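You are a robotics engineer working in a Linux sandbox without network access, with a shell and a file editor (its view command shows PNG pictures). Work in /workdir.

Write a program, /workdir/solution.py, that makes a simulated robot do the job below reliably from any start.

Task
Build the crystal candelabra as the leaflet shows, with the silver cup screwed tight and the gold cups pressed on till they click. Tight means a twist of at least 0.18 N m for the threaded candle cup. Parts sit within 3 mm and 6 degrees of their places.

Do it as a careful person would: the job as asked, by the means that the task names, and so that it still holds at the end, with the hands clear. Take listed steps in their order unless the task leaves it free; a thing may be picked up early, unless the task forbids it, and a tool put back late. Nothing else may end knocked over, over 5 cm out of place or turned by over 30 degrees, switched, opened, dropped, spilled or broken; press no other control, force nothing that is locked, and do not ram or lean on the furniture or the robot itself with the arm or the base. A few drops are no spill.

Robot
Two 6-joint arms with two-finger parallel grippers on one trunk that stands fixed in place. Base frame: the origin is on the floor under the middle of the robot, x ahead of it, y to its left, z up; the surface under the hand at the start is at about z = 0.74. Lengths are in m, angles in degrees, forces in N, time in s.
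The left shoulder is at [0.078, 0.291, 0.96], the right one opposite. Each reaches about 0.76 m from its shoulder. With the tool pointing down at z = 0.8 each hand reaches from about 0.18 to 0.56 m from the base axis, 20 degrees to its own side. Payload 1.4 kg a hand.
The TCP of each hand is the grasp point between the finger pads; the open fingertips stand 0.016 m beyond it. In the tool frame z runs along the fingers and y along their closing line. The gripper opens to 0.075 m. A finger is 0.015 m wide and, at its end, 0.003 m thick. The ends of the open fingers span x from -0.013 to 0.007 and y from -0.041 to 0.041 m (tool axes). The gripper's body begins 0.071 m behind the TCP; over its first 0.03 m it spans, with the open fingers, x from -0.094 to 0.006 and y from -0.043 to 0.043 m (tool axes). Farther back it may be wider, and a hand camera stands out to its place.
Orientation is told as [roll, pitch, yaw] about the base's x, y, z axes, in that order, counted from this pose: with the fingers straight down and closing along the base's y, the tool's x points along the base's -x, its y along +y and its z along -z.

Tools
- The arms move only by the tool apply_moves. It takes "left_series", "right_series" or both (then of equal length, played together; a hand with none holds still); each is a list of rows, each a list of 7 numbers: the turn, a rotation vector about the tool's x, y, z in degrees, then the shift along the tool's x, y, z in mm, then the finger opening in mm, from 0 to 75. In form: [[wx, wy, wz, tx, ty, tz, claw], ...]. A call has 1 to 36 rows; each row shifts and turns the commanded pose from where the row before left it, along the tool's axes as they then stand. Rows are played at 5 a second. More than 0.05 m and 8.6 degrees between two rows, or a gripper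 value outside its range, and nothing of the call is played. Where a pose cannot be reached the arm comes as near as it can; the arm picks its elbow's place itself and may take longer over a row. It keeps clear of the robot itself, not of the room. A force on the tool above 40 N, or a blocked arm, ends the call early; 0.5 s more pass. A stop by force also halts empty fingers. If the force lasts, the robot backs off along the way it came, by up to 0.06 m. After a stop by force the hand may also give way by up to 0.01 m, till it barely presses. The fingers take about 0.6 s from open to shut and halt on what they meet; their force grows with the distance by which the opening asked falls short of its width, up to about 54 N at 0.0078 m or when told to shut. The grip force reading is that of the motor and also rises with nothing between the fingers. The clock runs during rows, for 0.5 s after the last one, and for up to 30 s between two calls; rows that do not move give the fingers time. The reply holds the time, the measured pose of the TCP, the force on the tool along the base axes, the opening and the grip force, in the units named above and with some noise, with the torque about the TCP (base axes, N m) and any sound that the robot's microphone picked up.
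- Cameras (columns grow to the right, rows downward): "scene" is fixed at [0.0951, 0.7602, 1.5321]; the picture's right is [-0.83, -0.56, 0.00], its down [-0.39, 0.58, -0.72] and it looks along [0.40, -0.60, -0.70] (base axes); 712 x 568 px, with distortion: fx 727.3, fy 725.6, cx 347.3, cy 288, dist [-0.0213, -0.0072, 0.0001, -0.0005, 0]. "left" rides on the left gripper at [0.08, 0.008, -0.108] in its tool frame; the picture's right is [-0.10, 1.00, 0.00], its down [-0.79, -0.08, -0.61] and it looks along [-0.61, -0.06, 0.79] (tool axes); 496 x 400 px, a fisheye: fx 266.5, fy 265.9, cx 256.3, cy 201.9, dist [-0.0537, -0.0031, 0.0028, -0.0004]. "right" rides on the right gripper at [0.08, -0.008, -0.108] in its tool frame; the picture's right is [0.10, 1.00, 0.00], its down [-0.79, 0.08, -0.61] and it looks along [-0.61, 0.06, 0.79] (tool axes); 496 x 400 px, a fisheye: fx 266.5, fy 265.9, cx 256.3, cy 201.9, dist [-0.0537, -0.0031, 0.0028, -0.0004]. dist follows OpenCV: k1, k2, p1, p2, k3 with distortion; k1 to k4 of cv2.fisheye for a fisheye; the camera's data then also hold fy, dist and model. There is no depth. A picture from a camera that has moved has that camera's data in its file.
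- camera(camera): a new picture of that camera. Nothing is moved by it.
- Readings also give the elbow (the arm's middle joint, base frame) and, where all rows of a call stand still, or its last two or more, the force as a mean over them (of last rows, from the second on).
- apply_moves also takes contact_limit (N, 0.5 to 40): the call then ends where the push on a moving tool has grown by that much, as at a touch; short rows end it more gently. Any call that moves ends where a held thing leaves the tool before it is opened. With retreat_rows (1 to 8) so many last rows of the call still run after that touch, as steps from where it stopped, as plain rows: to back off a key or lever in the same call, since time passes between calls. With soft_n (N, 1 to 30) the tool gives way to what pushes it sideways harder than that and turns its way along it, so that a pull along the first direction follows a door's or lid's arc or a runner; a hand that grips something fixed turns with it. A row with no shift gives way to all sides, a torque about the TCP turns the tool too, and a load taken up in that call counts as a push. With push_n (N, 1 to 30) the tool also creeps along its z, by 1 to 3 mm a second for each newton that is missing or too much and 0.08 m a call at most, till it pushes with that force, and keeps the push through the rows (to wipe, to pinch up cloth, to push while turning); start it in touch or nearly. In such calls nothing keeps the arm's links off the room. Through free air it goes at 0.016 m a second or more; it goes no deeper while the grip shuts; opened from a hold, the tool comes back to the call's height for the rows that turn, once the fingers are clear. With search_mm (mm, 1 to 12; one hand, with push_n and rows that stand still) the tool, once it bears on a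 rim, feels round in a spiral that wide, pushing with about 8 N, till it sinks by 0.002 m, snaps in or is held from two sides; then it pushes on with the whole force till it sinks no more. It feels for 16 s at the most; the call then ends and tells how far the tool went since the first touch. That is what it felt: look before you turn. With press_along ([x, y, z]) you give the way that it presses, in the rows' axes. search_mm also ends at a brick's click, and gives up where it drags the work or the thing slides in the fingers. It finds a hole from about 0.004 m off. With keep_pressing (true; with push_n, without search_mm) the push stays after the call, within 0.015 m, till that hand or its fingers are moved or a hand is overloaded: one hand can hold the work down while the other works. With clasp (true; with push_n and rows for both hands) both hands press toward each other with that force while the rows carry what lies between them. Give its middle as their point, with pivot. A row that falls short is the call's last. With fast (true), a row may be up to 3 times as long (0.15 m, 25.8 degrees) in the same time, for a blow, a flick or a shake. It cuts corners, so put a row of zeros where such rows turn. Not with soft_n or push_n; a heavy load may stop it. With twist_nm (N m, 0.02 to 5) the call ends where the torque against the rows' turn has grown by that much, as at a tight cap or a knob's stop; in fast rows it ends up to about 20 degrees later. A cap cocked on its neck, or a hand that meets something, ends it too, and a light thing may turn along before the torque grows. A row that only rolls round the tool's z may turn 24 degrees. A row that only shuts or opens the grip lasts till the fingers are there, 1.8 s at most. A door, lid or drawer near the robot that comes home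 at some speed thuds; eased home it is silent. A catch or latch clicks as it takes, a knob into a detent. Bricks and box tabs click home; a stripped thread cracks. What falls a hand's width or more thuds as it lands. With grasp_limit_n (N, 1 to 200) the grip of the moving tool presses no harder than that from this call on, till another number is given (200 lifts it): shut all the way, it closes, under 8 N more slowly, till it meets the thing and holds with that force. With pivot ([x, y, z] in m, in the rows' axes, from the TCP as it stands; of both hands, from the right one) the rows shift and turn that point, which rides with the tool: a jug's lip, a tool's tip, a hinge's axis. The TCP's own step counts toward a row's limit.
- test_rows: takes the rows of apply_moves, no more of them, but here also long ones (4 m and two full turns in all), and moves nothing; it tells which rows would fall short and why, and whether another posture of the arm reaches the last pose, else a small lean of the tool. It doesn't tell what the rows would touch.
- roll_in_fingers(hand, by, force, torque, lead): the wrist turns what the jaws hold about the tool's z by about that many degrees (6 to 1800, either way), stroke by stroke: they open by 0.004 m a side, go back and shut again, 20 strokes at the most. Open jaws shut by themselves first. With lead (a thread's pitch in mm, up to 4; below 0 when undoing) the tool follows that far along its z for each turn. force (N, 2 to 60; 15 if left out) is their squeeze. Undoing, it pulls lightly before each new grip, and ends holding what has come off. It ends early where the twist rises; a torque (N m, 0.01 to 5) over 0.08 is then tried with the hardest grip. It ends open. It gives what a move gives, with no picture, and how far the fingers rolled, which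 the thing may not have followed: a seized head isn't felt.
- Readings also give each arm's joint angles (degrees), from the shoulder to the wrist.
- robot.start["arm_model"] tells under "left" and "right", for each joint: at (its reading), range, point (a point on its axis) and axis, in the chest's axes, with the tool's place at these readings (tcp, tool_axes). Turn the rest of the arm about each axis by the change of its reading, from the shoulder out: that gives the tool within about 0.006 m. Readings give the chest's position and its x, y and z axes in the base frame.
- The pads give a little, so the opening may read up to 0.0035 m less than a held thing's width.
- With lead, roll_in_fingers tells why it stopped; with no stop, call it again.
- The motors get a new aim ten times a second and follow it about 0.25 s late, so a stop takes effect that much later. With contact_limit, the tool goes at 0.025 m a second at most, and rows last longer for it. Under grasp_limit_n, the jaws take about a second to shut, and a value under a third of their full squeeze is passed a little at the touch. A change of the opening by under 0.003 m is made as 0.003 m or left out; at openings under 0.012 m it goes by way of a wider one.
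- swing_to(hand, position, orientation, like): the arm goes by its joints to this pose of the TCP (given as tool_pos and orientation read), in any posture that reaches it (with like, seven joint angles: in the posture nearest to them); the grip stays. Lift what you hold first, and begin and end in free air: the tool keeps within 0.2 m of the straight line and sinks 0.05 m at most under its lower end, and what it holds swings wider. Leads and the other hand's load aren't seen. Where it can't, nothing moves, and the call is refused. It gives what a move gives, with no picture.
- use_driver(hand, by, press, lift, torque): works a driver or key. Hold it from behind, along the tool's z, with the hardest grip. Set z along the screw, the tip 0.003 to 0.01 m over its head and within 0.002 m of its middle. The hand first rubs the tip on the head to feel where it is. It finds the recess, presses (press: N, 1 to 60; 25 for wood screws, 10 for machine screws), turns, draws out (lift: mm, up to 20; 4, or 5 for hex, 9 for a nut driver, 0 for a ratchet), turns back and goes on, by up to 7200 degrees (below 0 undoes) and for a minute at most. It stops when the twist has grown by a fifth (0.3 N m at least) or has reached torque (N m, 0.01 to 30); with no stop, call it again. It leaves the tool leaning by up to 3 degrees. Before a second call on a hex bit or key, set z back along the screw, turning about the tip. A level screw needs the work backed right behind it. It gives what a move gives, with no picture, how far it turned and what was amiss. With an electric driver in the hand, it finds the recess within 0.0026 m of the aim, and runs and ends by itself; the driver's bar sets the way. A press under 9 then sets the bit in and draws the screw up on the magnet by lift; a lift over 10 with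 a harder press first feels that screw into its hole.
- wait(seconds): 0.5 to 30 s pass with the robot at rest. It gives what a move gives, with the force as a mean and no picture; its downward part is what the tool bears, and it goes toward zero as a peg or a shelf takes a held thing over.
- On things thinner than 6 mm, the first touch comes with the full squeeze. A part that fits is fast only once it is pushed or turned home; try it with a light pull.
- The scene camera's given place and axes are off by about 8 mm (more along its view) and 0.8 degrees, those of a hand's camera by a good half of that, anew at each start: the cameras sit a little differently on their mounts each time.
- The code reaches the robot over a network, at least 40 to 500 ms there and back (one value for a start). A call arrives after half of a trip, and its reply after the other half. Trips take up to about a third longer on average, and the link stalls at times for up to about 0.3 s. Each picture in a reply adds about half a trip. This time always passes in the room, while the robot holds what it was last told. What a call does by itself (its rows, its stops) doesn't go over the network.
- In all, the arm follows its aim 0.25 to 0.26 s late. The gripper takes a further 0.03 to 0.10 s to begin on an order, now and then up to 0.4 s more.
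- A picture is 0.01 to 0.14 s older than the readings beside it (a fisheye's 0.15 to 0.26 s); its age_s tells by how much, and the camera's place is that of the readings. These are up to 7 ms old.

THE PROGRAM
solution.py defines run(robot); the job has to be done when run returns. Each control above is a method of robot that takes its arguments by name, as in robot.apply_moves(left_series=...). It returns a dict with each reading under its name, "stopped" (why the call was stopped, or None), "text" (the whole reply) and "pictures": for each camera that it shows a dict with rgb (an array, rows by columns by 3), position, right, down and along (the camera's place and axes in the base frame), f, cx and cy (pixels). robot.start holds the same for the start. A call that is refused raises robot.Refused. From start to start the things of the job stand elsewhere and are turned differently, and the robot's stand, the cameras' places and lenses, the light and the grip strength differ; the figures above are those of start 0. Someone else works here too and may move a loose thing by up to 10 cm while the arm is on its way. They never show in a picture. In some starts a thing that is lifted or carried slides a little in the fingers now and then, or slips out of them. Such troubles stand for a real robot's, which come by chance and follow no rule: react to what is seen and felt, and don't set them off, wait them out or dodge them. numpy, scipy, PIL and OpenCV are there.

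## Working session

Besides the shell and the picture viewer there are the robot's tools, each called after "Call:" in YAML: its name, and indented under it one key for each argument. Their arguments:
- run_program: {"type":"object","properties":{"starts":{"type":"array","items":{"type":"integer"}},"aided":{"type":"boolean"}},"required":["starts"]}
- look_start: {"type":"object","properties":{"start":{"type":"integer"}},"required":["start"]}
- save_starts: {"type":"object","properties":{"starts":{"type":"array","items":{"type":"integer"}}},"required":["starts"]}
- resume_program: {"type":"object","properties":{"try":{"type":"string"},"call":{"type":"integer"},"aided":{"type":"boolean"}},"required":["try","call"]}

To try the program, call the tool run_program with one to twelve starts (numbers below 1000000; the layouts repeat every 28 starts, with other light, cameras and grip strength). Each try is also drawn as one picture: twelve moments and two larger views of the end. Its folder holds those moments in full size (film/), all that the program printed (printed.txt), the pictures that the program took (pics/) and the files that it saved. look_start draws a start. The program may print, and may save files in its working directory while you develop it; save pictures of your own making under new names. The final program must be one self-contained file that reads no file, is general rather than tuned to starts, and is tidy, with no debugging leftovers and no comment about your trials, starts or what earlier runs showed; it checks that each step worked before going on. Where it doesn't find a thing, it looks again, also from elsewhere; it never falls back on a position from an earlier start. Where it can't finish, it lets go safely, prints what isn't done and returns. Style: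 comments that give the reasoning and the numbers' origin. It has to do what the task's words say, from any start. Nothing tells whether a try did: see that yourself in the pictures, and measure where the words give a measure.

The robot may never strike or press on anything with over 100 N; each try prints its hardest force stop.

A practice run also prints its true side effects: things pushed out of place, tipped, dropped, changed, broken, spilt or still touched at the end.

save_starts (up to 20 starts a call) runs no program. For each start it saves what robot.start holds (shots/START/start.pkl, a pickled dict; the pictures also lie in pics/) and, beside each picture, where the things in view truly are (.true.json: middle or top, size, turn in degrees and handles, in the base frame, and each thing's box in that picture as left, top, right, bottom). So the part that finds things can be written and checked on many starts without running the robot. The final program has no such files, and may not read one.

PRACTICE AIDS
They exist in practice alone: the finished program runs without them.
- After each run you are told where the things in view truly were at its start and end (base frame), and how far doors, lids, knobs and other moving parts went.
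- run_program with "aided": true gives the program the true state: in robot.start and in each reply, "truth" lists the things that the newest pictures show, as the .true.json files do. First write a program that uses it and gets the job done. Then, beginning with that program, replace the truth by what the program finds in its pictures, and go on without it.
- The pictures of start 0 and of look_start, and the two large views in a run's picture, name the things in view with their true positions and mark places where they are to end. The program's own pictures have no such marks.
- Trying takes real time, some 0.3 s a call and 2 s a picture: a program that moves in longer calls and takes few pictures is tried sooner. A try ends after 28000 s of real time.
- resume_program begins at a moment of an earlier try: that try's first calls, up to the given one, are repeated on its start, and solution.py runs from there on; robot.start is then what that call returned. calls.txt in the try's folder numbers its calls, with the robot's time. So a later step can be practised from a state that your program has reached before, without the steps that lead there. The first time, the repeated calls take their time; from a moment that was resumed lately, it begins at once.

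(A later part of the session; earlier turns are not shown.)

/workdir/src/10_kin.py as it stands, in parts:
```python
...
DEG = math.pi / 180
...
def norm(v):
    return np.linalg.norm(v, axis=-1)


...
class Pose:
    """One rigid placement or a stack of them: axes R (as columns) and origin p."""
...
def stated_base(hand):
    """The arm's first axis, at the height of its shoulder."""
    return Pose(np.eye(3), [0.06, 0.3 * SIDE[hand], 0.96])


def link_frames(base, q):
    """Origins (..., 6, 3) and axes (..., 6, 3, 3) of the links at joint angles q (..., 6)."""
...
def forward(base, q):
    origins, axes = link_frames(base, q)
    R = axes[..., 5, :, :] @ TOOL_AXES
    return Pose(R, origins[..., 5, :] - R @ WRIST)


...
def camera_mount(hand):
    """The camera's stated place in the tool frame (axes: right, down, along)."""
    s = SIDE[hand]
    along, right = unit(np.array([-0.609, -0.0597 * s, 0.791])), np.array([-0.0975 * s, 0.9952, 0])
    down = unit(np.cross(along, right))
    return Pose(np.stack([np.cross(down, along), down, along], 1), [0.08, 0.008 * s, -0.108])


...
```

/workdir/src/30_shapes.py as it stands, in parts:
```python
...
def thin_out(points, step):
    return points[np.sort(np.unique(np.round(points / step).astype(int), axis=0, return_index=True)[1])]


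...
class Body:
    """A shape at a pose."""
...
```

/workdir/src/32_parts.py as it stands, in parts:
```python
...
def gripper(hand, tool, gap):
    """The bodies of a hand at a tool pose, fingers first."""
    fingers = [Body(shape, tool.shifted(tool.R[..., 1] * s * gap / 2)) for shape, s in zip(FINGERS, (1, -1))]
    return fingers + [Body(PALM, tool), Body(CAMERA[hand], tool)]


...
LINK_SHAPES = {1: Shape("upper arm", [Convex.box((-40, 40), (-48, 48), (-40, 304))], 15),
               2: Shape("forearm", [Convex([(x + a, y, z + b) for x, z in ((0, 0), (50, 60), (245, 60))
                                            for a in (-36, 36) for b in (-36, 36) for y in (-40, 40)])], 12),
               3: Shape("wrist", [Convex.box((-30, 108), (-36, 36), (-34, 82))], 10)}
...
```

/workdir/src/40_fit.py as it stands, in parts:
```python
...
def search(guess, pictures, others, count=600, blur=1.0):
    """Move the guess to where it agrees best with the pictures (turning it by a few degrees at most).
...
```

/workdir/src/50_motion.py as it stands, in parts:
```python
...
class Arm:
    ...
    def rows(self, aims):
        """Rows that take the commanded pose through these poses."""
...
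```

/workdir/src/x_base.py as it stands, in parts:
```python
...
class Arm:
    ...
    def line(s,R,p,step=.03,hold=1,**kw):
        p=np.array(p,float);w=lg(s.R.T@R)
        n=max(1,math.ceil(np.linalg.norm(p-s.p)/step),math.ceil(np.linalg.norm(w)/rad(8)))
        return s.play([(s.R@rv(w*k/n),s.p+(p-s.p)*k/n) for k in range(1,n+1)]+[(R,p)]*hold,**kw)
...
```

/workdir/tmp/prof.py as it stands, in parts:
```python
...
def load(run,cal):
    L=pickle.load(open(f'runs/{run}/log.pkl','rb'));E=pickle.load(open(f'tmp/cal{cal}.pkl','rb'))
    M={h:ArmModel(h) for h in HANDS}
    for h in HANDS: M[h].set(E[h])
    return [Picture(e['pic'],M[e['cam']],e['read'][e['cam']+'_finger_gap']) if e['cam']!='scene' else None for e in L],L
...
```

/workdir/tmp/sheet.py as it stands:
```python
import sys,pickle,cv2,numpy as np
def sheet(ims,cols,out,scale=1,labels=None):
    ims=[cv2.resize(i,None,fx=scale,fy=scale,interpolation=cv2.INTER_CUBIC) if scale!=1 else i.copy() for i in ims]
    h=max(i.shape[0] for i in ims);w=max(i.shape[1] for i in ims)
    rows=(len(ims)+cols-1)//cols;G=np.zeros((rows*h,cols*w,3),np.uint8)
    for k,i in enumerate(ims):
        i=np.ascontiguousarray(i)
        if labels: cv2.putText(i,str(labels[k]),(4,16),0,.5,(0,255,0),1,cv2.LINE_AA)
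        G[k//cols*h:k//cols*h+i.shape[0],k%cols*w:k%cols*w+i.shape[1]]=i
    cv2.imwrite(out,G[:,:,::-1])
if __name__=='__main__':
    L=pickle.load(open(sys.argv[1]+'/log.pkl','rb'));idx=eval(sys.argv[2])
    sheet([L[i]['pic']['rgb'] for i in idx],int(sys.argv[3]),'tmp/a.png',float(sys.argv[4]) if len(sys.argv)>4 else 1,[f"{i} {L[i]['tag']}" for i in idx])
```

```bash
cd /workdir; cat src/x_dev.py tmp/e8.py tmp/e6.py tmp/lib.py tmp/build.sh tmp/dbg.py tmp/world0.py tmp/lay.py
```

```text
# ---------------- development harness (never part of the final program) ----------------
import pickle, os, time, traceback
np.set_printoptions(precision=2,suppress=True,linewidth=170)
SHAPES={s.name:s for s in HOLDS}
class Counted:
    def __init__(s,robot,n=0): s.r,s.n,s.start,s.pics,s.spent=robot,n,robot.start,[],0.
    def __getattr__(s,name):
        if name=='Refused': return s.r.Refused
        def f(**kw):
            t=time.time();r=getattr(s.r,name)(**kw);s.n+=1;s.spent+=time.time()-t
            if name!='camera' and name!='test_rows':
                extra=[l for l in r['text'].split('\n') if not l.startswith(('t:','left_','right_','chest','left joints','right joints'))]
                if extra: print(f'   [{s.n}] {name}:',' | '.join(extra))
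            return r
        return f
def P2(p): return None if p is None else (p.R,p.p)
def snapshot(rig,**more):
    ix=lambda p:None if p is None else rig.parts.index(p)
    return dict(n=rig.robot.n,parts=[(p.shape.name,P2(p.pose),{k:(ix(v) if k=='host' else v) for k,v in vars(p).items() if k not in('shape','pose')}) for p in rig.parts],clutter=rig.clutter,
        arms={h:dict(err=a.model.errors,aim=P2(a.aim),claw=a.claw,load=a.load,held=ix(a.held),grip=P2(a.grip),way=(a.way.hold,a.way.pitch,a.way.spot[::2]/MM,a.way.cost) if a.held else None) for h,a in rig.arms.items()},reading={k:v for k,v in rig.reading.items() if k not in('pictures','truth')},**more)
def restore(rig,d):
    rig.parts=[]
    for n,p,v in d['parts']: rig.parts.append(Part(SHAPES[n],Pose(*p)));vars(rig.parts[-1]).update(v)
    for p in rig.parts: p.host=None if p.host is None else rig.parts[p.host]
    rig.clutter=d['clutter']
    if 'reading' in d: rig.reading=d['reading']
    for h,a in rig.arms.items():
        e=d['arms'][h];a.model.set(e['err'])
        if 'aim' in e:
            a.aim,a.claw,a.load=Pose(*e['aim']),e['claw'],e['load']
            if e['held'] is not None: a.held=rig.parts[e['held']];a.grip=Pose(*e['grip']);a.way=Grip(a.held.shape,*e['way']) if isinstance(e['way'],tuple) else grips_of(a.held.shape)[0]
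    rig.robot.n=d.get('n',0)
def checkpoint(rig,name,**more):
    pickle.dump(snapshot(rig,**more),open(f'ck_{name}.pkl','wb'));print(f'== checkpoint {name} at call {rig.robot.n} t={rig.reading["t"]}')
def overlay(p,bodies,others=(),size=400,zoom=None,centre=None,gain=1.3,draw=True):
    c=p.project(bodies[0].middle if centre is None else centre)
    r=zoom or min(150,max(14,1.25*bodies[0].shape.radius*p.focal[0]/norm(bodies[0].middle-p.camera.p)))
    k=size/(2*r);M=np.array([[-k,0,size/2+k*c[0]],[0,-k,size/2+k*c[1]]])
    im=cv2.warpAffine(np.clip(p.rgb*gain,0,255).astype('u1'),M,(size,size),flags=cv2.INTER_CUBIC)
    if draw:
        pts,t,w=visible_edges(bodies,p,list(others))
        for x in p.project(pts)@M[:,:2].T+M[:,2]: cv2.circle(im,(int(x[0]*8),int(x[1]*8)),5,(0,255,0),-1,cv2.LINE_AA,3)
    return im
DEV={'n':0,'rig':None}
_picture=Rig.picture
def picture(self,arm):
    data=self.robot.camera(camera=arm.hand)['pictures'][arm.hand]
    p=Picture(data,arm.model,arm.gap,arm.other.bodies(),arm.load);p.n=self.robot.n;DEV['rig']=self
    os.makedirs('raw',exist_ok=True)
    d=snapshot(self,data=data,hand=arm.hand);d['clutter']=None
    pickle.dump(d,open(f'raw/{p.n:04d}.pkl','wb'))
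    return p
Rig.picture=picture
_fit=fit
def fit(guesses,pictures,others=(),**kw):
    out=_fit(guesses,pictures,others,**kw)
    if DEV['rig'] is not None and len(pictures)<=3 and not DEV.get('quiet'):
        os.makedirs('dbg',exist_ok=True)
        print(f'   fit@{[p.n for p in pictures]}','; '.join(f"{g.bodies[0].shape.name} s={g.score:.2f} n={g.seen:.0f} d={(g.free@g.state)[3:]/MM} r={(g.free@g.state)[:3]/DEG}" for g in guesses))
        for p,nu in zip(pictures,out):
            keep=p.camera;p.camera=Pose(turn(-nu[:3])@keep.R,keep.p-nu[3:])
            im=overlay(p,[b for g in guesses for b in g.bodies],others,size=320,zoom=None if len(guesses)==1 else 65 if guesses[-1].within<1 else 170);p.camera=keep
            cv2.putText(im,f'{p.n} {p.hand[0]} '+' '.join(f'{g.score:.2f}' for g in guesses),(3,14),0,.5,(255,255,0),1,cv2.LINE_AA)
            DEV['n']+=1;cv2.imwrite(f'dbg/{p.n:04d}_{DEV["n"]:03d}.jpg',im[:,:,::-1],[1,93])
    return out

def jlag(a): return (inverse(a.model.stated,a.aim)-inverse(a.model.stated,a.command(a.q,a.load)))/DEG
def tell(a,tag): print(f'   {tag}: lag',a.lag[3:]/MM,'jlag',jlag(a),'tau',load_torque(a.model.base,a.q,a.load)[1:5],'F',a.reading('contact_force'),'gap',round(a.gap/MM,1))

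def named(rig,shape): return [p for p in rig.parts if p.shape is shape and not p.built]
def bring(rig,part,seat,pitch,holds=(0,),yaws=None):
    spins=SPINS if yaws is None else Pose(about(2,np.array(yaws)*DEG),np.zeros((len(yaws),3)))
    tops=Pose(np.eye(3),seat.host.pose@seat.mouth-UP*min(seat.depth,12*MM))@spins
    t=time.process_time();cost,arm,grip,puts=rig.plan(part,tops,pitch if isinstance(pitch,tuple) else (pitch,25),holds)
    print('PLAN',part,round(cost,2),arm.hand,grip.hold,round(grip.pitch/DEG),grip.spot/MM,bool(puts),round(time.process_time()-t,1))
    rig.take(arm,part,grip,60 if part.shape is CROSS_ARM else 20);tell(arm,'lifted');rig.see_held(arm,[rig.picture(arm)])
    if puts: rig.hand_over(arm,puts);arm=arm.other;print('   taken over',round(arm.way.pitch/DEG),arm.way.spot/MM)
    _,pose=rig.way_to_put(arm,arm.way,tops,rig.obstacles())
    tool=Pose(pose.R,seat.host.pose@seat.mouth+UP*18*MM)@arm.way.tool
    rig.travel(arm,arm.joints(tool));rig.watch(arm,seat.host.pose@seat.mouth)
    return arm
def run(robot):
    rig=Fitter(Counted(robot));restore(rig,pickle.load(open(CK,'rb')));L,R=rig.arms['left'],rig.arms['right']
    foot=[p for p in rig.parts if p.shape is FOOT][0]
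    foot.pose=Pose(swing(foot.pose.axis,UP)@foot.pose.R,foot.pose.p)
    for p in rig.parts:
        if not p.built and p.shape is not CANDLE and height(p)<.01: p.pose=p.pose.shifted(-UP*height(p))
    B=lambda s:[p for p in rig.parts if p.shape is s and p.built]
    rod=lambda z:Seat(foot,(0,0,z),ROD_TOP)
    def steps():
        yield 'ball1',named(rig,LARGE_BALL)[-1:],rod(26),30,{}
        yield 'ring',named(rig,RING),rod(60),30,{}
        yield 'ball2',named(rig,LARGE_BALL),rod(74),30,{}
        yield 'arm',named(rig,CROSS_ARM),rod(108),30,dict(yaws=[80,90,100,-80,-90,-100],holds=(0,1))
        A=B(CROSS_ARM)[0]
        for k,e in enumerate(sorted(EYES,key=lambda e:-(A.pose@(e*MM))[0])): yield f'drop{k}',sorted(named(rig,DROP),key=lambda p:p.middle[0]),Seat(A,e+[0,0,10-47],10,1.5),(15,60),{}
        yield 'small',named(rig,SMALL_BALL),rod(124),30,{}
        yield 'dish0',named(rig,DISH),rod(154),30,{}
        for k,e in enumerate(POSTS): yield f'dish{k+1}',named(rig,DISH),Seat(A,e+[0,0,28],42,.8),30,{}
        yield 'silver',named(rig,SILVER_CUP),rod(158),(0,3),{}
        for k,e in enumerate(POSTS): yield f'gold{k}',named(rig,GOLD_CUP),Seat(A,e+[0,0,32],42),(10,10),{}
        for k,c in enumerate(B(SILVER_CUP)+B(GOLD_CUP)): z=22 if c.shape is SILVER_CUP else 16;yield f'candle{k}',named(rig,CANDLE),Seat(c,(0,0,z),z+19,.8),(45,25),{}
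    on=False
    for name,parts,seat,pitch,kw in steps():
        on=on or name==FIRST
        if not on or name in SKIP: continue
        try:
            print('#####',name);arm=bring(rig,parts[0],seat,pitch,**kw)
            if 'cup' in parts[0].shape.name: checkpoint(rig,name+'_above');break
            host=rig.enter(arm,seat);rig.sink(arm,seat,host);rig.leave(arm,seat);checkpoint(rig,name)
        except Exception: traceback.print_exc(file=__import__('sys').stdout);break
        if name==LAST: break
    print('robot time spent',rig.robot.spent,time.process_time())

def named(rig,shape): return [p for p in rig.parts if p.shape is shape]
def choose(rig,arm,part,pitches,hold=0):
    obs=rig.obstacles();best=(np.inf,None)
    for g in grips_of(part.shape):
        if g.hold==hold and round(g.pitch/DEG) in pitches and g.fits:
            c=rig.way_to_take(arm,part,g,obs)[0]+g.cost
            if c<best[0]: best=(c,g)
    print('grip',part,arm.hand,best[0],best[1] and (best[1].pitch/DEG,best[1].spot));return best[1]
def inspect(rig,arm):
    part=arm.held;o=arm.other
    rig.see_held(arm,[rig.picture(arm)])
    s=SIDE[arm.hand];tool=Pose(attitude(-s*35*DEG,50*DEG),[.40,.06*s,1.0]);rig.travel(arm,arm.joints(tool));tell(arm,'shown')
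    for ax in (lambda d:-8*np.abs(d@part.pose.axis)-4*np.abs(d@arm.tool.R[:,1]),lambda d:4*d@part.pose.axis-2*np.abs(d@arm.tool.R[:,1]),lambda d:-4*d@part.pose.axis-2*np.abs(d@arm.tool.R[:,1])):
        try: rig.travel(o,rig.viewpoint(o,part.middle,ax,(.10,.16),hiding=arm.bodies()))
        except Trouble as e: print(e);continue
        rig.see_held(arm,[rig.picture(o),rig.picture(arm)])
    rig.park(o)
def put_down(rig,arm,pose):
    tool=pose@arm.grip.inv();rig.travel(arm,arm.joints(tool.shifted(UP*.03)));arm.glide(tool.shifted(UP*.006))
    lag0=arm.lag[5];tell(arm,'above')
    for k in range(8):
        arm.glide(arm.tool.shifted(-UP*.002));tell(arm,f'down {height(arm.held)/MM:.1f}')
        if arm.lag[5]-lag0<-2.5*MM: break
    rig.let_go(arm);rig.back_off(arm)
def run(robot):
    rig=Rig(Counted(robot));restore(rig,pickle.load(open('/workdir/tmp/world0.pkl','rb')));L,R=rig.arms['left'],rig.arms['right']
    for a in (R,L): a.set_claw(40*MM);rig.park(a)
    foot=named(rig,FOOT)[0];rig.refit(foot,[rig.picture(L),rig.picture(R)],2*MM)
    rig.take(L,foot,choose(rig,L,foot,(36,42)),60);tell(L,'lifted')
    rig.see_held(L,[rig.picture(L),rig.picture(R)])
    put_down(rig,L,Pose(about(2,-20*DEG)@foot.pose.R,[.35,.03,TABLE]));rig.park(L)
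    rig.refit(foot,[rig.picture(L),rig.picture(R)],2*MM);checkpoint(rig,'foot')
    for arm,part,pitches in ((R,named(rig,LARGE_BALL)[1],(42,48)),(R,named(rig,RING)[0],(30,36)),(R,named(rig,DISH)[0],(24,30)),(L,named(rig,DROP)[0],(-96,-90,-84,84,90,96)),
        (R,named(rig,SILVER_CUP)[0],(-96,-90,-84,84,90,96)),(R,named(rig,GOLD_CUP)[0],(-96,-90,-84,84,90,96)),(R,named(rig,CANDLE)[0],(30,36,42))):
        try:
            rig.take(arm,part,choose(rig,arm,part,pitches),20);tell(arm,'lifted')
            home=part.pose.shifted(-UP*.03);inspect(rig,arm);put_down(rig,arm,home)
            checkpoint(rig,part.shape.name.replace(' ','_'))
        except Exception: traceback.print_exc(file=__import__('sys').stdout);break
    print('robot time spent',rig.robot.spent,time.process_time())
import glob,pickle,sys,time
sys.path.insert(0,'/workdir/tmp')
from sheet import sheet
for _f in sorted(glob.glob('/workdir/src/[0-9]*.py')): exec(compile(open(_f).read(),_f,'exec'))
np.set_printoptions(precision=2,suppress=True,linewidth=170)
def overlay(p,bodies,others=(),size=400,zoom=None,centre=None,gain=1.3,draw=True):
    """crop round the bodies with their model edges"""
    c=p.project(bodies[0].middle if centre is None else centre)
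    r=zoom or max(14,1.25*bodies[0].shape.radius*p.focal[0]/norm(bodies[0].middle-p.camera.p))
    k=size/(2*r);M=np.array([[-k,0,size/2+k*c[0]],[0,-k,size/2+k*c[1]]])
    im=cv2.warpAffine(np.clip(p.rgb*gain,0,255).astype('u1'),M,(size,size),flags=cv2.INTER_CUBIC)
    if draw:
        pts,t,w=visible_edges(bodies,p,list(others))
        for x in p.project(pts)@M[:,:2].T+M[:,2]: cv2.circle(im,(int(x[0]*8),int(x[1]*8)),8,(0,255,0),-1,cv2.LINE_AA,3)
    return im
exec(open('/workdir/src/x_dev.py').read().split("DEV={")[0].split("def overlay")[0])
class _R:
    def __init__(s,reading): s.start=reading;s.n=0
def raw(run,n,cls=None):
    """rig and picture as they were at that picture of a dev run"""
    d=pickle.load(open(glob.glob(f'/workdir/runs/{run}*/raw/{n:04d}.pkl')[0],'rb'))
    if d['clutter'] is None: d['clutter']=np.zeros((0,3))
    rig=(cls or Fitter)(_R(d['reading']));restore(rig,d);a=rig.arms[d['hand']]
    p=Picture(d['data'],a.model,a.gap,a.other.bodies(),a.load);p.n=n
    return rig,p
def raws(run): return sorted(int(f[-8:-4]) for f in glob.glob(f'/workdir/runs/{run}*/raw/*.pkl'))
#!/bin/bash
# build.sh [extra files...]: solution.py = numbered modules + extras
cd /workdir && cat src/[0-9]*.py "$@" > solution.py && python3 -c "compile(open('solution.py').read(),'s','exec')"
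import sys,glob,cv2,os
from sheet import sheet
run=glob.glob(f'/workdir/runs/{sys.argv[1]}*')[0];a,b=(int(sys.argv[2]),int(sys.argv[3])) if len(sys.argv)>3 else (0,9999)
F=[f for f in sorted(glob.glob(run+'/dbg/*.jpg'),key=lambda f:int(f[:-4].split('_')[-1])) if a<=int(os.path.basename(f)[:4])<=b]
print(len(F));sheet([cv2.imread(f)[:,:,::-1] for f in F[:30]],min(len(F),5),'/workdir/tmp/a.png')
# a levelled calibration and fitted parts for start 0, for physical experiments
from prof import *
import prof
P,L=load('005_start0',0);P=[p for p in P if p];M={p.hand:p.model for p in P}
T={}
for e in L[-40:]+L[10:44]:
    for t in e['truth'] or []: T.setdefault((t['name'],tuple(np.round(np.array(t['centre'])/.01))),t)
NAMES['threaded candle cup']=SILVER_CUP
for it in range(3):
    B=[];A=[];C=[]
    for t in T.values():
        if t['tilt']>45: t=dict(t,yaw=t['yaw']-90*(1 if 'drop' in t['name'] else 2))
        b=truth_body(t);m0=b.middle;b.pose=b.pose.shifted(np.array([-4,-6,-3])*MM*(it==0));V=good_views(b,P)
        g=Guess([b],freedom(2*MM));search(g,V,[],grid(7,7,7),1)
        g=Guess([b],freedom(3*MM,0,3*DEG if t['tilt']>45 or b.shape is CROSS_ARM else 0));fit([g],V);B.append(b)
        if it==2: print(b.shape.name,(b.middle-m0)/MM,round(g.score,2))
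        if b.shape in(DISH,FOOT,CROSS_ARM,SMALL_BALL,RING,LARGE_BALL) and g.score>.3: A.append(b.middle);C.append(m0)
    A,C=np.array(A),np.array(C);R=Rotation.align_vectors(C-C.mean(0),A-A.mean(0))[0].as_matrix();X=Pose(R,C.mean(0)-R@A.mean(0));print(rotvec(R)/DEG,(C-A).mean(0)/MM)
    for m in M.values():
        b=X@m.base;e=m.errors.copy();e[18:21]=rotvec(b.R);e[21:24]=b.p-m.stated.p;m.set(e)
    for p in P: p.place()
for xy in((.335,-.245),(.575,-.02)):
    b=Body(GOLD_CUP,Pose(about(1,math.pi/2),[xy[0]-.017,xy[1],TABLE+.0145]));V=good_views(b,P)
    g=Guess([b],freedom([12*MM,12*MM,0],0,1.6));search(g,V,[],grid(31,17,17),2)
    g=Guess([b],freedom([2*MM,2*MM,0],0,.1));search(g,V,[],grid(7,7,7),1)
    g=Guess([b],freedom(3*MM,0,3*DEG));fit([g],V);B.append(b);print(b.middle/MM,b.pose.axis,g.score)
for h in M: print(h,M[h].errors[:6]/DEG,M[h].errors[15:18]/MM,M[h].errors[18:21]/DEG,M[h].errors[21:]/MM)
box=lambda c,s,yaw:np.array(c)+thin_out(Convex.box(*[(-v/2,v/2) for v in s]).dots(6*MM),6*MM)@about(2,yaw*DEG).T
leaf=np.stack(np.meshgrid(np.linspace(0,1,30),np.linspace(-.2,.2,40)),-1).reshape(-1,2)
clutter=np.r_[box((.577,.30,.765),(50,240,55),0),box((.577,-.263,.751),(50,200,24),-2),np.c_[.68+.1*leaf[:,0],leaf[:,1]+.03,.74+.3*leaf[:,0]]]
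pickle.dump(dict(parts=[(b.shape.name,(b.pose.R,b.pose.p),{}) for b in B],clutter=clutter,arms={h:dict(err=M[h].errors) for h in M}),open('tmp/world0.pkl','wb'))
ims=[]
for p in (P[3],P[20],P[50],P[70]):
    im=p.rgb.copy()
    for x in p.project(clutter).astype(int): cv2.circle(im,tuple(x),0,(255,0,0))
    ims.append(im)
sheet(ims+[overlay(good_views(b,P)[0],[b]) for b in B[-3:]+[B[1]]],4,'tmp/a.png')
import json,pickle,numpy as np,collections
def things(s):
    T={}
    for c in ['scene','left','right']:
        for t in json.load(open(f'shots/{s}/pics/000_{c}.true.json'))['things']:
            T[(t['name'],tuple(t['centre']))]=t
    return list(T.values())
if __name__=='__main__':
  by=collections.defaultdict(list)
  for s in range(28):
    T=things(s)
    d=pickle.load(open(f'shots/{s}/start.pkl','rb'))
    g=lambda n:[t for t in T if t['name']==n]
    print(s,len(T),'foot',[(t['centre'],t['yaw']) for t in g('candelabra foot')],'arm',[(t['centre'][:2],t['yaw']) for t in g('cross arm')],'cam',np.round(d['pictures']['scene']['position'],2),round(d['pictures']['scene']['f']),d['pictures']['scene']['rgb'].shape[:2],round(d['pictures']['left']['f']),d['pictures']['left']['rgb'].shape[:2],d['pictures']['left']['model'],d['chest position'])
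    for t in T: by[t['name']].append(t['centre']+[t['tilt']]+t['size'])
  for n,v in by.items():
    v=np.array(v);print(n,len(v),v.min(0),v.max(0))
```

```bash
cd /workdir; cat tmp/e10.py; cat > tmp/body.py <<'E'
from lib import *
import re,collections
D=pickle.load(open('/workdir/runs/020_start0/rows.pkl','rb'))
for qs,t in D[:6]: print(len(qs),t[:600],'\n')
c=collections.Counter(re.sub(r'[\d.]+','N',t)[-200:] for qs,t in D)
for k,v in c.most_common(12): print(v,k)
E
cd tmp; python3 body.py
```

```text
def run(robot):
    rig=Fitter(Counted(robot));out=[];rnd=np.random.default_rng(0)
    a=rig.arms['left'];base=a.model.stated
    rig.arms['right'].model.set(ArmModel.USUAL*0);a.model.set(ArmModel.USUAL*0);rig.park(rig.arms['right'])
    q0=inverse(base,a.read);start=a.aim
    for n in range(260):
        q=q0.copy();qs=[];turned=0;last=start;rows=[]
        while True:
            c=q+rnd.normal(0,[.45,.35,.35,.45,.5,.6],(400,6));T=forward(base,c)
            ok=(a.model.slack(c)>3*DEG)&(T.p[:,2]>.75)&(T.p[:,2]<1.15)&(T.p[:,0]>.14)&(T.p[:,0]<.42)&(T.p[:,1]>-.3)&(T.p[:,1]<.62)&(c[:,2]>-65*DEG)&(T.axis[:,2]<.3)&(np.abs(inverse(base,T)-c).max(1)<1e-3)
            if not ok.any(): break
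            k=np.argmax(ok);q=c[k];m=np.r_[rotvec(last.R.T@T[k].R)/DEG,last.local(T[k].p)/MM];turned+=norm(m[:3])
            if turned>690 or len(rows)>=12: break
            rows.append([*m.tolist(),40.]);qs.append(q);last=T[k]
        r=robot.test_rows(left_series=rows);out.append((np.array(qs),r['text']))
        if n<3: print(r['text'][:1200])
    pickle.dump(out,open('rows.pkl','wb'))
12 left hand would fall short: row 1, 2, 10, 11 (row 1: joint 4 at its end (1 is at the shoulder); short by 0.31 m and 55.0 degrees; another posture of the arm reaches the last pose) 

12 left hand would fall short: row 7, 8, 9, 10, 11, 12 (row 7: the arm would meet the robot's body; short by 0.068 m and 19.0 degrees; no clear posture reaches the last pose from here) 

12 every row is in reach 

12 every row is in reach 

12 every row is in reach 

12 left hand would fall short: row 2, 3, 4, 9, 10 (row 2: the arm would meet the robot's body; short by 0.039 m and 10.0 degrees; another posture of the arm reaches the last pose) 

55 every row is in reach
29 left hand would fall short: row N, N (row N: the arm would meet the robot's body; short by N m and N degrees; another posture of the arm reaches the last pose)
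27 left hand would fall short: row N, N, N (row N: the arm would meet the robot's body; short by N m and N degrees; another posture of the arm reaches the last pose)
21 left hand would fall short: row N, N, N, N (row N: the arm would meet the robot's body; short by N m and N degrees; another posture of the arm reaches the last pose)
11 left hand would fall short: row N, N, N, N, N (row N: the arm would meet the robot's body; short by N m and N degrees; another posture of the arm reaches the last pose)
11 left hand would fall short: row N, N, N, N, N, N, N (row N: the arm would meet the robot's body; short by N m and N degrees; another posture of the arm reaches the last pose)
11 left hand would fall short: row N (row N: the arm would meet the robot's body; short by N m and N degrees; another posture of the arm reaches the last pose)
8 N, N (row N: the arm would meet the robot's body; short by N m and N degrees; no clear posture reaches the last pose from here; it does with the tool turned by [-N, N, -N] degrees about the base axes)
6 left hand would fall short: row N, N, N, N, N, N (row N: the arm would meet the robot's body; short by N m and N degrees; no clear posture reaches the last pose from here)
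6 left hand would fall short: row N, N, N, N (row N: the arm would meet the robot's body; short by N m and N degrees; no clear posture reaches the last pose from here)
5  N, N (row N: the arm would meet the robot's body; short by N m and N degrees; no clear posture reaches the last pose from here; it does with the tool turned by [-N, N, N] degrees about the base axes)
5 left hand would fall short: row N (row N: the arm would meet the robot's body; short by N m and N degrees; no clear posture reaches the last pose from here)
```

```bash
cd /workdir/tmp; cat > body.py <<'E'
from lib import *
import re,collections
D=pickle.load(open('/workdir/runs/020_start0/rows.pkl','rb'))
Q=[];Y=[];S=[]
for qs,t in D:
    m=re.search(r'fall short: row ([\d, ]+)\(row (\d+): ([^;]*); short by ([\d.]+) m',t)
    if not m: Q+=list(qs);Y+=[0]*len(qs);S+=[0]*len(qs);continue
    bad=[int(x) for x in m.group(1).replace(',',' ').split()];f=int(m.group(2))
    for i,q in enumerate(qs,1):
        if i not in bad and i<f: Q.append(q);Y.append(0);S.append(0)
        elif i==f and 'meet' in m.group(3): Q.append(q);Y.append(1);S.append(float(m.group(4)))
Q=np.array(Q);Y=np.array(Y);S=np.array(S);print(len(Q),Y.sum())
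base=stated_base('left')
O,A=link_frames(base,Q);T=forward(base,Q)
pickle.dump((Q,Y,S),open('bodydata.pkl','wb'))
im=np.full((900,1800,3),255,'u1')
def plot(k,P,a,b,name):
    ox,oy=(k%4)*450,(k//4)*450
    f=lambda p:(int(ox+100+(p[a]-(0 if a==0 else -.15))*600),int(oy+400-(p[b]-(.7 if b==2 else -.25))*600))
    for v in np.arange(-.3,1.4,.1):
        p=np.zeros(3);p[a]=v;p[b]=v;x,y=f(p)
        if ox<x<ox+450: cv2.line(im,(x,oy),(x,oy+450),(220,220,220));cv2.putText(im,f'{v:.1f}',(x,oy+445),0,.35,(0,0,0))
        if oy<y<oy+450: cv2.line(im,(ox,y),(ox+450,y),(220,220,220));cv2.putText(im,f'{v:.1f}',(ox,y),0,.35,(0,0,0))
    for p,y in zip(P,Y):
        x=f(p)
        if ox<x[0]<ox+450 and oy<x[1]<oy+450: cv2.circle(im,x,2 if y else 1,(0,0,255) if y else (0,150,0),-1)
    cv2.putText(im,name,(ox+40,oy+15),0,.5,(0,0,0))
cam=(T@camera_mount('left')).p
for k,(P,n) in enumerate(((O[:,3],'j4'),(O[:,4],'wrist'),(T.p,'tcp'),(cam,'cam'))):
    plot(k,P,0,1,n+' xy');plot(k+4,P,0,2,n+' xz')
cv2.imwrite('a.png',im)
E
rm -f a.png; python3 body.py
```

```text
1800 183
```

View /workdir/tmp/a.png

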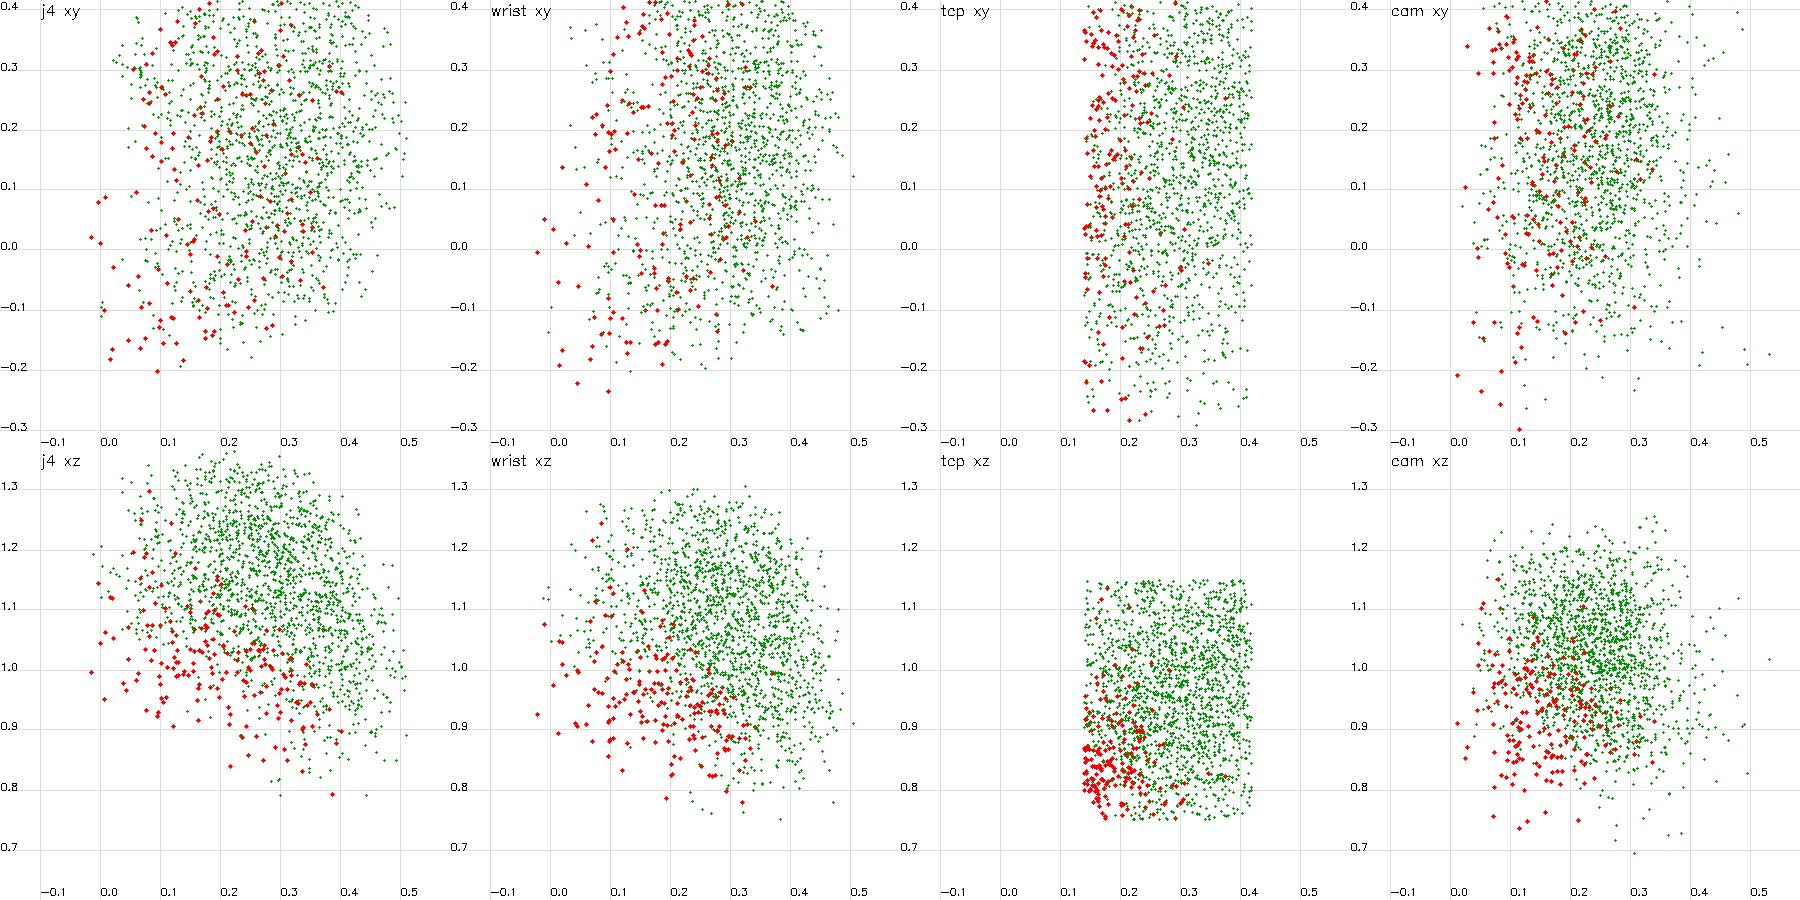

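```bash
cd /workdir/tmp; cat > body2.py <<'E'
from lib import *
from scipy.optimize import minimize,differential_evolution
Q,Y,S=pickle.load(open('bodydata.pkl','rb'))
base=stated_base('left');O,A=link_frames(base,Q);T=forward(base,Q)
bodies=gripper('left',T,.04)+[Body(s,Pose(A[:,k],O[:,k])) for k,s in LINK_SHAPES.items()]
names=['f1','f2','palm','cam','upper','fore','wrist']
P=[b.pose.p[:,None]+thin_out(np.r_[b.shape.hull,b.shape.dots],.03)@b.pose.R.swapaxes(1,2) for b in bodies]
print([p.shape for p in P])
def box(p,X,Yw,Z0,Z1):
    d=np.stack([p[...,0]-X,np.abs(p[...,1])-Yw,np.abs(p[...,2]-(Z0+Z1)/2)-(Z1-Z0)/2],-1)
    return (norm(np.maximum(d,0))+np.minimum(d.max(-1),0)).min(1)
def dist(v):
    return np.stack([box(P[k],*v[:4])-v[4+j] for j,k in enumerate((0,1,2,3,5,6))],1)
def loss(v):
    d=dist(v).min(1)/.006
    return np.logaddexp(0,np.where(Y,d,-d)).clip(0,4).sum()+((v[4:]/.02)**2).sum()*.5
best=None
for v0 in ([.12,.35,.8,.96],[.14,.4,.7,.92],[.10,.3,.85,.95]):
    r=minimize(loss,np.r_[v0,np.zeros(6)+.01],method='Powell',options=dict(xtol=1e-2,ftol=1e-3,maxfev=900));print(r.fun,r.x*1000)
    if best is None or r.fun<best.fun: best=r
d=dist(best.x);m=d.min(1)
print('missed',((m>0)&(Y==1)).sum(),'false',((m<0)&(Y==0)).sum())
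for i in np.nonzero((m>0)&(Y==1))[0]: print('miss',round(m[i]*1000),Q[i]/DEG//1,T.p[i],S[i],d[i]*1000//1)
for i in np.nonzero((m<0)&(Y==0))[0]: print('false',round(m[i]*1000),Q[i]/DEG//1,T.p[i],d[i]*1000//1)
E
time python3 body2.py | cut -c1-170 | head -90
```

```text
[(1800, 19, 3), (1800, 19, 3), (1800, 49, 3), (1800, 6, 3), (1800, 150, 3), (1800, 124, 3), (1800, 78, 3)]
210.03809755127506 [  125.59   429.71 -6431.38   842.93    44.38    41.47     0.      39.55    -0.      41.94]
204.41893046742484 [  146.79   428.7  -1758.19   857.51    16.75    16.1     29.6     17.06     0.13    23.18]
205.07158088664315 [ 144.35  418.04 -240.17  851.25   20.42   20.16   36.     21.64    0.     26.77]
missed 48 false 17
miss 41 [-42.  45.  10.  45. -42. -69.] [ 0.22 -0.03  0.81] 0.068 [ 40.  63.  56. 116. 178. 120.]
miss 28 [-40. -53.  70.  58.  57. -47.] [0.2  0.35 0.91] 0.079 [ 50.  46.  38.  27. 199. 108.]
miss 105 [ 29. -61.  49.  75. -44.  23.] [0.17 0.25 0.99] 0.084 [104. 120. 126. 130. 190. 201.]
miss 2 [-65.  32.  19.  -3. -40.  72.] [ 0.2  -0.18  0.84] 0.01 [ 40.   1.   5. 101. 121.  60.]
miss 3 [-92.  50. -12. -26.  73.  22.] [ 0.21 -0.25  0.95] 0.051 [ 88.  48.  38.   3. 109.  77.]
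miss 39 [ -6. -31.  72.  29.  72.  12.] [0.18 0.45 0.95] 0.068 [102.  46.  38.  95. 161.  76.]
miss 15 [ 46. -12.  61.  53. -43. -17.] [0.21 0.28 0.9 ] 0.127 [ 26.  75.  15. 105. 162.  79.]
miss 115 [-12.   1.  60.  -3.  20. -91.] [0.38 0.25 0.82] 0.282 [133. 194. 115. 125. 151. 114.]
miss 13 [ 22. -28.  56.  52.  34. -10.] [0.15 0.43 0.91] 0.085 [ 38.  12.  55. 114. 223. 134.]
miss 120 [-35. -56.  62.  29.  35.  38.] [0.28 0.29 1.  ] 0.208 [185. 128. 119. 141. 210. 168.]
miss 36 [-95.  47. -31.  71.  49.  54.] [ 0.17 -0.16  0.96] 0.012 [ 80.  49.  35. 163. 216. 129.]
miss 111 [-50.  53. -29.  67.  10. -35.] [ 0.35 -0.02  0.83] 0.178 [176. 158. 147. 110. 216. 179.]
miss 2 [ 27.  33.  33.  70. -14. -20.] [0.19 0.31 0.85] 0.109 [  1.  33.  20. 112. 175.  89.]
miss 112 [-106.   -7.   38.   35.   84.   60.] [0.16 0.03 1.09] 0.043 [178. 124. 112. 216. 236. 150.]
miss 63 [-77. -57.  71.  54.  78.  -8.] [0.23 0.29 0.98] 0.142 [131.  71.  62.  78. 196. 104.]
miss 36 [  1.   4.  47.  65.  59. -43.] [0.18 0.43 0.92] 0.044 [ 64.  35.  49.  82. 214. 124.]
miss 23 [-74. -36.  63.  71.  24. 100.] [0.19 0.25 0.91] 0.063 [ 25.  35.  22. 137. 205. 110.]
miss 4 [ 84.  -8.  56.  77. -34. -80.] [0.19 0.36 0.93] 0.013 [ 52.  17.   4. 130. 174.  76.]
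miss 213 [-82.  35. -39.  36.  38. -76.] [ 0.22 -0.28  1.1 ] 0.006 [215. 251. 213. 218. 278. 273.]
miss 211 [-89.  29. -30.  27.  51. -61.] [ 0.18 -0.27  1.14] 0.03 [241. 273. 236. 210. 295. 289.]
miss 132 [-82. -42.  48.  72.  69. -26.] [0.22 0.24 1.03] 0.057 [187. 138. 132. 144. 259. 193.]
miss 41 [-90.  46. -36.  63.  39. -47.] [ 0.15 -0.19  0.93] 0.033 [ 53.  40.  79.  90. 241. 158.]
miss 7 [-14.  47.  63. -53. -71. -72.] [0.23 0.08 0.8 ] 0.09 [35. 76. 26.  6. 37. 31.]
miss 13 [ 58. -44.  75.  22. -38.  -4.] [0.23 0.38 0.88] 0.056 [ 20.  67.  12.  27. 166.  85.]
miss 1 [  46.  -62.   78.   44.  -43. -103.] [0.25 0.29 0.93] 0.006 [ 14.  51.   1. 127. 171.  82.]
miss 7 [-102.   18.   36.   54.   77.   -2.] [0.18 0.06 0.95] 0.032 [ 80.  17.   7. 102. 135.  33.]
miss 231 [-87.  34. -49.  60.  39. -48.] [ 0.17 -0.22  1.12] 0.047 [233. 241. 253. 230. 277. 315.]
miss 2 [-72.  25.  36. -21.  26. -85.] [ 0.25 -0.15  0.85] 0.103 [ 24.  51.   3.   2. 105.  34.]
miss 85 [-20. -28.  51.  58.  45. -28.] [0.22 0.35 0.94] 0.042 [ 96.  85.  90. 110. 250. 158.]
miss 0 [-74.  12.  27.  49.  25. -55.] [0.18 0.04 0.87] 0.004 [ 16.   0.  27.  75. 196. 116.]
miss 31 [-27.  -6.  47.  56.  21. -15.] [0.21 0.28 0.88] 0.01 [ 50.  30.  49. 129. 214. 127.]
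miss 5 [-56.  16.  22.  63.  -2.  -5.] [0.18 0.11 0.88] 0.034 [ 35.   5.  47. 140. 208. 129.]
miss 27 [ 12. -30.  50.  75.  22. -65.] [0.14 0.35 0.92] 0.014 [ 34.  26.  90. 134. 258. 171.]
miss 73 [-79. -29.  48.  54.  47. -39.] [0.2  0.16 0.96] 0.077 [100.  72.  90. 100. 258. 168.]
miss 105 [ -5. -66.  49.  69. -28.  29.] [0.16 0.23 0.99] 0.013 [108. 105. 143. 136. 164. 208.]
miss 15 [-52.   0.  60.  41.  54.   8.] [0.24 0.29 0.89] 0.007 [ 89.  23.  14.  87. 133.  46.]
miss 0 [-55.  43.  -1.  75. -20.  23.] [0.19 0.05 0.84] 0.028 [ 32.   0.  25. 121. 173.  99.]
miss 90 [ 37. -34.  49.  79. -30. -86.] [0.22 0.27 0.97] 0.02 [ 98. 105.  89. 202. 267. 179.]
miss 78 [-31. -32.  61.  63.  76. -22.] [0.2  0.4  0.99] 0.048 [142.  86.  77. 109. 206. 124.]
miss 23 [ 45. -14.  44.  79.   8. -70.] [0.14 0.36 0.92] 0.005 [ 36.  22.  74. 164. 243. 153.]
miss 1 [-46.  50.   1.  66. -48. -25.] [ 0.18 -0.01  0.84] 0.008 [  0.   2.  46. 109. 176. 107.]
miss 9 [37. 34. 21. 75. -1. 59.] [0.18 0.44 0.84] 0.014 [ 23.   8.  56. 127. 210. 124.]
miss 6 [-63.   5.  37.  55.   8.  31.] [0.19 0.15 0.87] 0.01 [ 45.   5.  17. 121. 189. 102.]
miss 47 [-104.    0.   52.   79.   82.  -25.] [0.19 0.16 1.01] 0.049 [126.  62.  52. 142. 154.  46.]
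miss 41 [-22.  12.  49.  77.  70. -74.] [0.22 0.39 0.93] 0.008 [ 89.  66.  54.  40. 169.  84.]
miss 74 [-69. -54.  62.  32.  70. -18.] [0.25 0.23 1.01] 0.017 [156. 132. 121.  74. 218. 159.]
miss 26 [-96.  53. -41.  68.  64. -93.] [ 0.14 -0.22  0.94] 0.067 [ 51.  61.  64.  26. 216. 127.]
miss 90 [ 35. -46.  47.  54.  16.  13.] [0.16 0.44 0.98] 0.082 [105.  89. 127. 162. 250. 204.]
false -16 [-55.  23.  37.  67.  14.  80.] [0.22 0.22 0.85] [  2.  -1. -16.  93. 120.  35.]
false -15 [-68.  46.  28. -39.  54.  21.] [ 0.36 -0.05  0.79] [133. 109. -16.  55.  18.   1.]
false -7 [-71.  50.  17. -46.  64.   0.] [ 0.36 -0.11  0.82] [133. 124.  -7.  54.  16.   6.]
false -15 [-45.   4.  40.  51. -16. -84.] [0.16 0.08 0.87] [-16.   6.  38. 126. 196. 114.]
false -1 [  8.  64.  23.  75.  55. -56.] [0.17 0.44 0.8 ] [ 10.  -1.  28.  20. 172.  96.]
false -13 [ 46.  74.  11.  76. -27. -44.] [0.23 0.33 0.76] [ -2.  56. -13.  94. 126.  63.]
false -7 [-63.  42.   8.  74.  19. -56.] [0.19 0.1  0.82] [ 20.   5.  -7.  50. 111.  38.]
false -11 [-13. -12.  76.  32.  68. 101.] [0.21 0.44 0.92] [ 23.  -2. -12.  91. 115.  35.]
false -7 [-69.  37.  -9.  49. -23.   5.] [ 0.16 -0.12  0.87] [ 11.  -8.  57.  96. 203. 116.]
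false -11 [-67.  34.  15.  -5. -29. -43.] [ 0.16 -0.19  0.86] [  2. -12.  12.  23. 122.  61.]
false -15 [  9.  35.  43.  83. -40. -33.] [0.17 0.19 0.92] [ -1.  40. -15. 111. 161.  75.]
false -9 [-64.  10.  25.  54.   0. -33.] [0.16 0.06 0.88] [  5. -10.  49. 132. 212. 132.]
false -12 [-84.  44.  -7.   2.  53.  -7.] [ 0.25 -0.22  0.89] [ 65.  22.  12. -13. 134.  65.]
false -2 [-25.  26.  30.  79.   5. -20.] [0.17 0.25 0.89] [ 12.  -2.  49. 137. 211. 128.]
false 0 [-39.  18.  40.  27. -46. -18.] [0.17 0.04 0.85] [  7.  -1.  28.  67. 156.  84.]
false -14 [  25.    6.   43.   76.   33. -110.] [0.15 0.41 0.87] [ -2. -14.  50. 104. 203. 122.]
false -2 [-46.  15.  32.  72. -20.  61.] [0.16 0.17 0.87] [  0.  -2.  40. 126. 189. 109.]
real	1m22.479s
user	1m16.257s
sys	0m6.239s
```

View /workdir/start0/pics/000_scene.png

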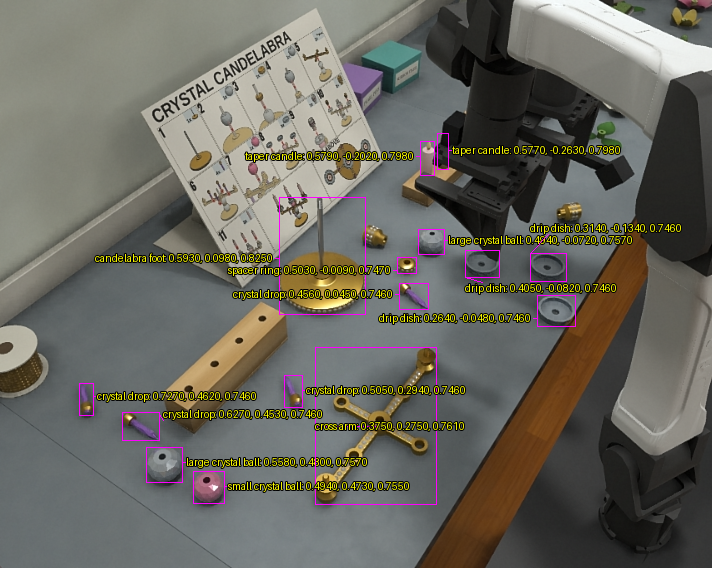

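```bash
cd /workdir/tmp; cat > body2.py <<'E'
from lib import *
from scipy.optimize import minimize
Q,Y,S=pickle.load(open('bodydata.pkl','rb'))
base=stated_base('left');T=forward(base,Q)
k=((Y==0)|(S<.09))&~((T.p[:,1]<-.1)&(T.p[:,2]>1.0))&(T.p[:,0]<.36);Q,Y,S=Q[k],Y[k],S[k]
O,A=link_frames(base,Q);T=forward(base,Q)
bodies=gripper('left',T,.04)+[Body(s,Pose(A[:,k],O[:,k])) for k,s in LINK_SHAPES.items()]
P=[b.pose.p[:,None]+thin_out(b.shape.hull,.01)@b.pose.R.swapaxes(1,2) for b in bodies]
P=[np.concatenate(P[:2],1),P[2],P[3],P[6]];print([p.shape for p in P],Y.sum())
def box(p,X,Z1):
    d=np.stack([p[...,0]-X,p[...,2]-Z1],-1)
    return (norm(np.maximum(d,0))+np.minimum(d.max(-1),0)).min(1)
RS=[np.hypot(p[...,0]-.06,np.abs(p[...,1])-.3) for p in P]
def cyl(k,r,Z1):
    d=np.stack([RS[k]-r,P[k][...,2]-Z1],-1)
    return (norm(np.maximum(d,0))+np.minimum(d.max(-1),0)).min(1)
def dist(v): return np.stack([box(P[k],*v[:2])-v[4+k] for k in range(4)]+[cyl(k,*v[2:4])-v[4+k] for k in range(4)],1)
def loss(v):
    d=dist(v).min(1)/.005
    return (np.logaddexp(0,np.where(Y,d,-d)).clip(0,5)*np.where(Y,2,1)).sum()+((v[4:]/.02)**2).sum()*.5
best=None
for v0 in ([.147,.857,.06,1.0],[.13,.88,.07,.97]):
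    r=minimize(loss,np.r_[v0,np.zeros(4)+.02],method='Nelder-Mead',options=dict(maxfev=900,initial_simplex=np.r_[v0,np.zeros(4)+.02]+np.r_[np.zeros((1,8)),np.eye(8)*.015]));print(r.fun,r.x*1000)
    if best is None or r.fun<best.fun: best=r
d=dist(best.x);m=d.min(1)
print('missed',((m>0)&(Y==1)).sum(),'false',((m<0)&(Y==0)).sum())
for i in np.nonzero((m>0)&(Y==1))[0]: print('miss',round(m[i]*1000),Q[i]/DEG//1,T.p[i],S[i],d[i]*1000//1)
print(np.sort(m[(m<0)&(Y==0)]*1000))
Q=np.array([[-58,14,44,-13,-1,-11]])*DEG;print(forward(base,Q).p,(forward(base,Q)@camera_mount('left')).p)
E
time python3 body2.py | cut -c1-170 | head -70
```

```text
[(1355, 26, 3), (1355, 30, 3), (1355, 12, 3), (1355, 8, 3)] 141
159.4889619810506 [ 152.82  855.28   54.31 1004.83   10.53   24.      6.57   -3.87]
159.4864313700664 [ 152.54  855.     53.91 1004.54   10.88   24.29    6.91   -3.65]
missed 13 false 32
miss 34 [-42.  45.  10.  45. -42. -69.] [ 0.22 -0.03  0.81] 0.068 [ 33.  56. 102. 141. 223. 243. 250. 290.]
miss 8 [-65.  32.  19.  -3. -40.  72.] [ 0.2  -0.18  0.84] 0.01 [ 22.   8. 101.  85. 103.  87. 203. 175.]
miss 120 [-106.   -7.   38.   35.   84.   60.] [0.16 0.03 1.09] 0.043 [132. 119. 228. 179. 159. 143. 170. 194.]
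miss 3 [-90.  46. -36.  63.  39. -47.] [ 0.15 -0.19  0.93] 0.033 [ 42.  87.  82. 187.  21.   3.  69.  68.]
miss 15 [-102.   18.   36.   54.   77.   -2.] [0.18 0.06 0.95] 0.032 [ 25.  14. 112.  62. 151. 135.  71. 175.]
miss 2 [-56.  16.  22.  63.  -2.  -5.] [0.18 0.11 0.88] 0.034 [  2.  53. 138. 158. 154. 159.  92. 219.]
miss 5 [-79. -29.  48.  54.  47. -39.] [0.2  0.16 0.96] 0.077 [ 76.  98.  95. 198.  70.  52.   5. 105.]
miss 9 [ 45. -14.  44.  79.   8. -70.] [0.14 0.36 0.92] 0.005 [ 29.  76. 163. 169.  10.   8.  73.  99.]
miss 1 [37. 34. 21. 75. -1. 59.] [0.18 0.44 0.84] 0.014 [  0.  47.  79. 137.  93. 119. 181. 213.]
miss 5 [-63.   5.  37.  55.   8.  31.] [0.19 0.15 0.87] 0.01 [  4.  25. 121. 130. 103.  95.  84. 167.]
miss 29 [-104.    0.   52.   79.   82.  -25.] [0.19 0.16 1.01] 0.049 [ 70.  60. 154.  76.  61.  41.  28.  73.]
miss 1 [-59.  40.   4.  54.  38. -67.] [0.31 0.03 0.81] 0.005 [ 97.  81.   0. 103. 254. 206. 232. 229.]
miss 4 [ 35. -46.  47.  54.  16.  13.] [0.16 0.44 0.98] 0.082 [ 88. 134. 153. 233.  57.  40.   3. 104.]
[-53.6  -36.8  -35.09 -30.56 -15.82 -13.26 -13.26 -11.6  -11.53 -10.96 -10.19  -9.44  -9.1   -8.58  -6.81  -6.71  -6.64  -5.6   -5.13  -4.89  -4.13  -4.12  -4.09  -3.58
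  -2.93  -2.83  -1.9   -1.8   -1.73  -0.47  -0.46  -0.23]
[[ 0.26 -0.05  0.84]] [[0.19 0.06 0.86]]
real	0m16.571s
user	0m15.430s
sys	0m0.824s
```

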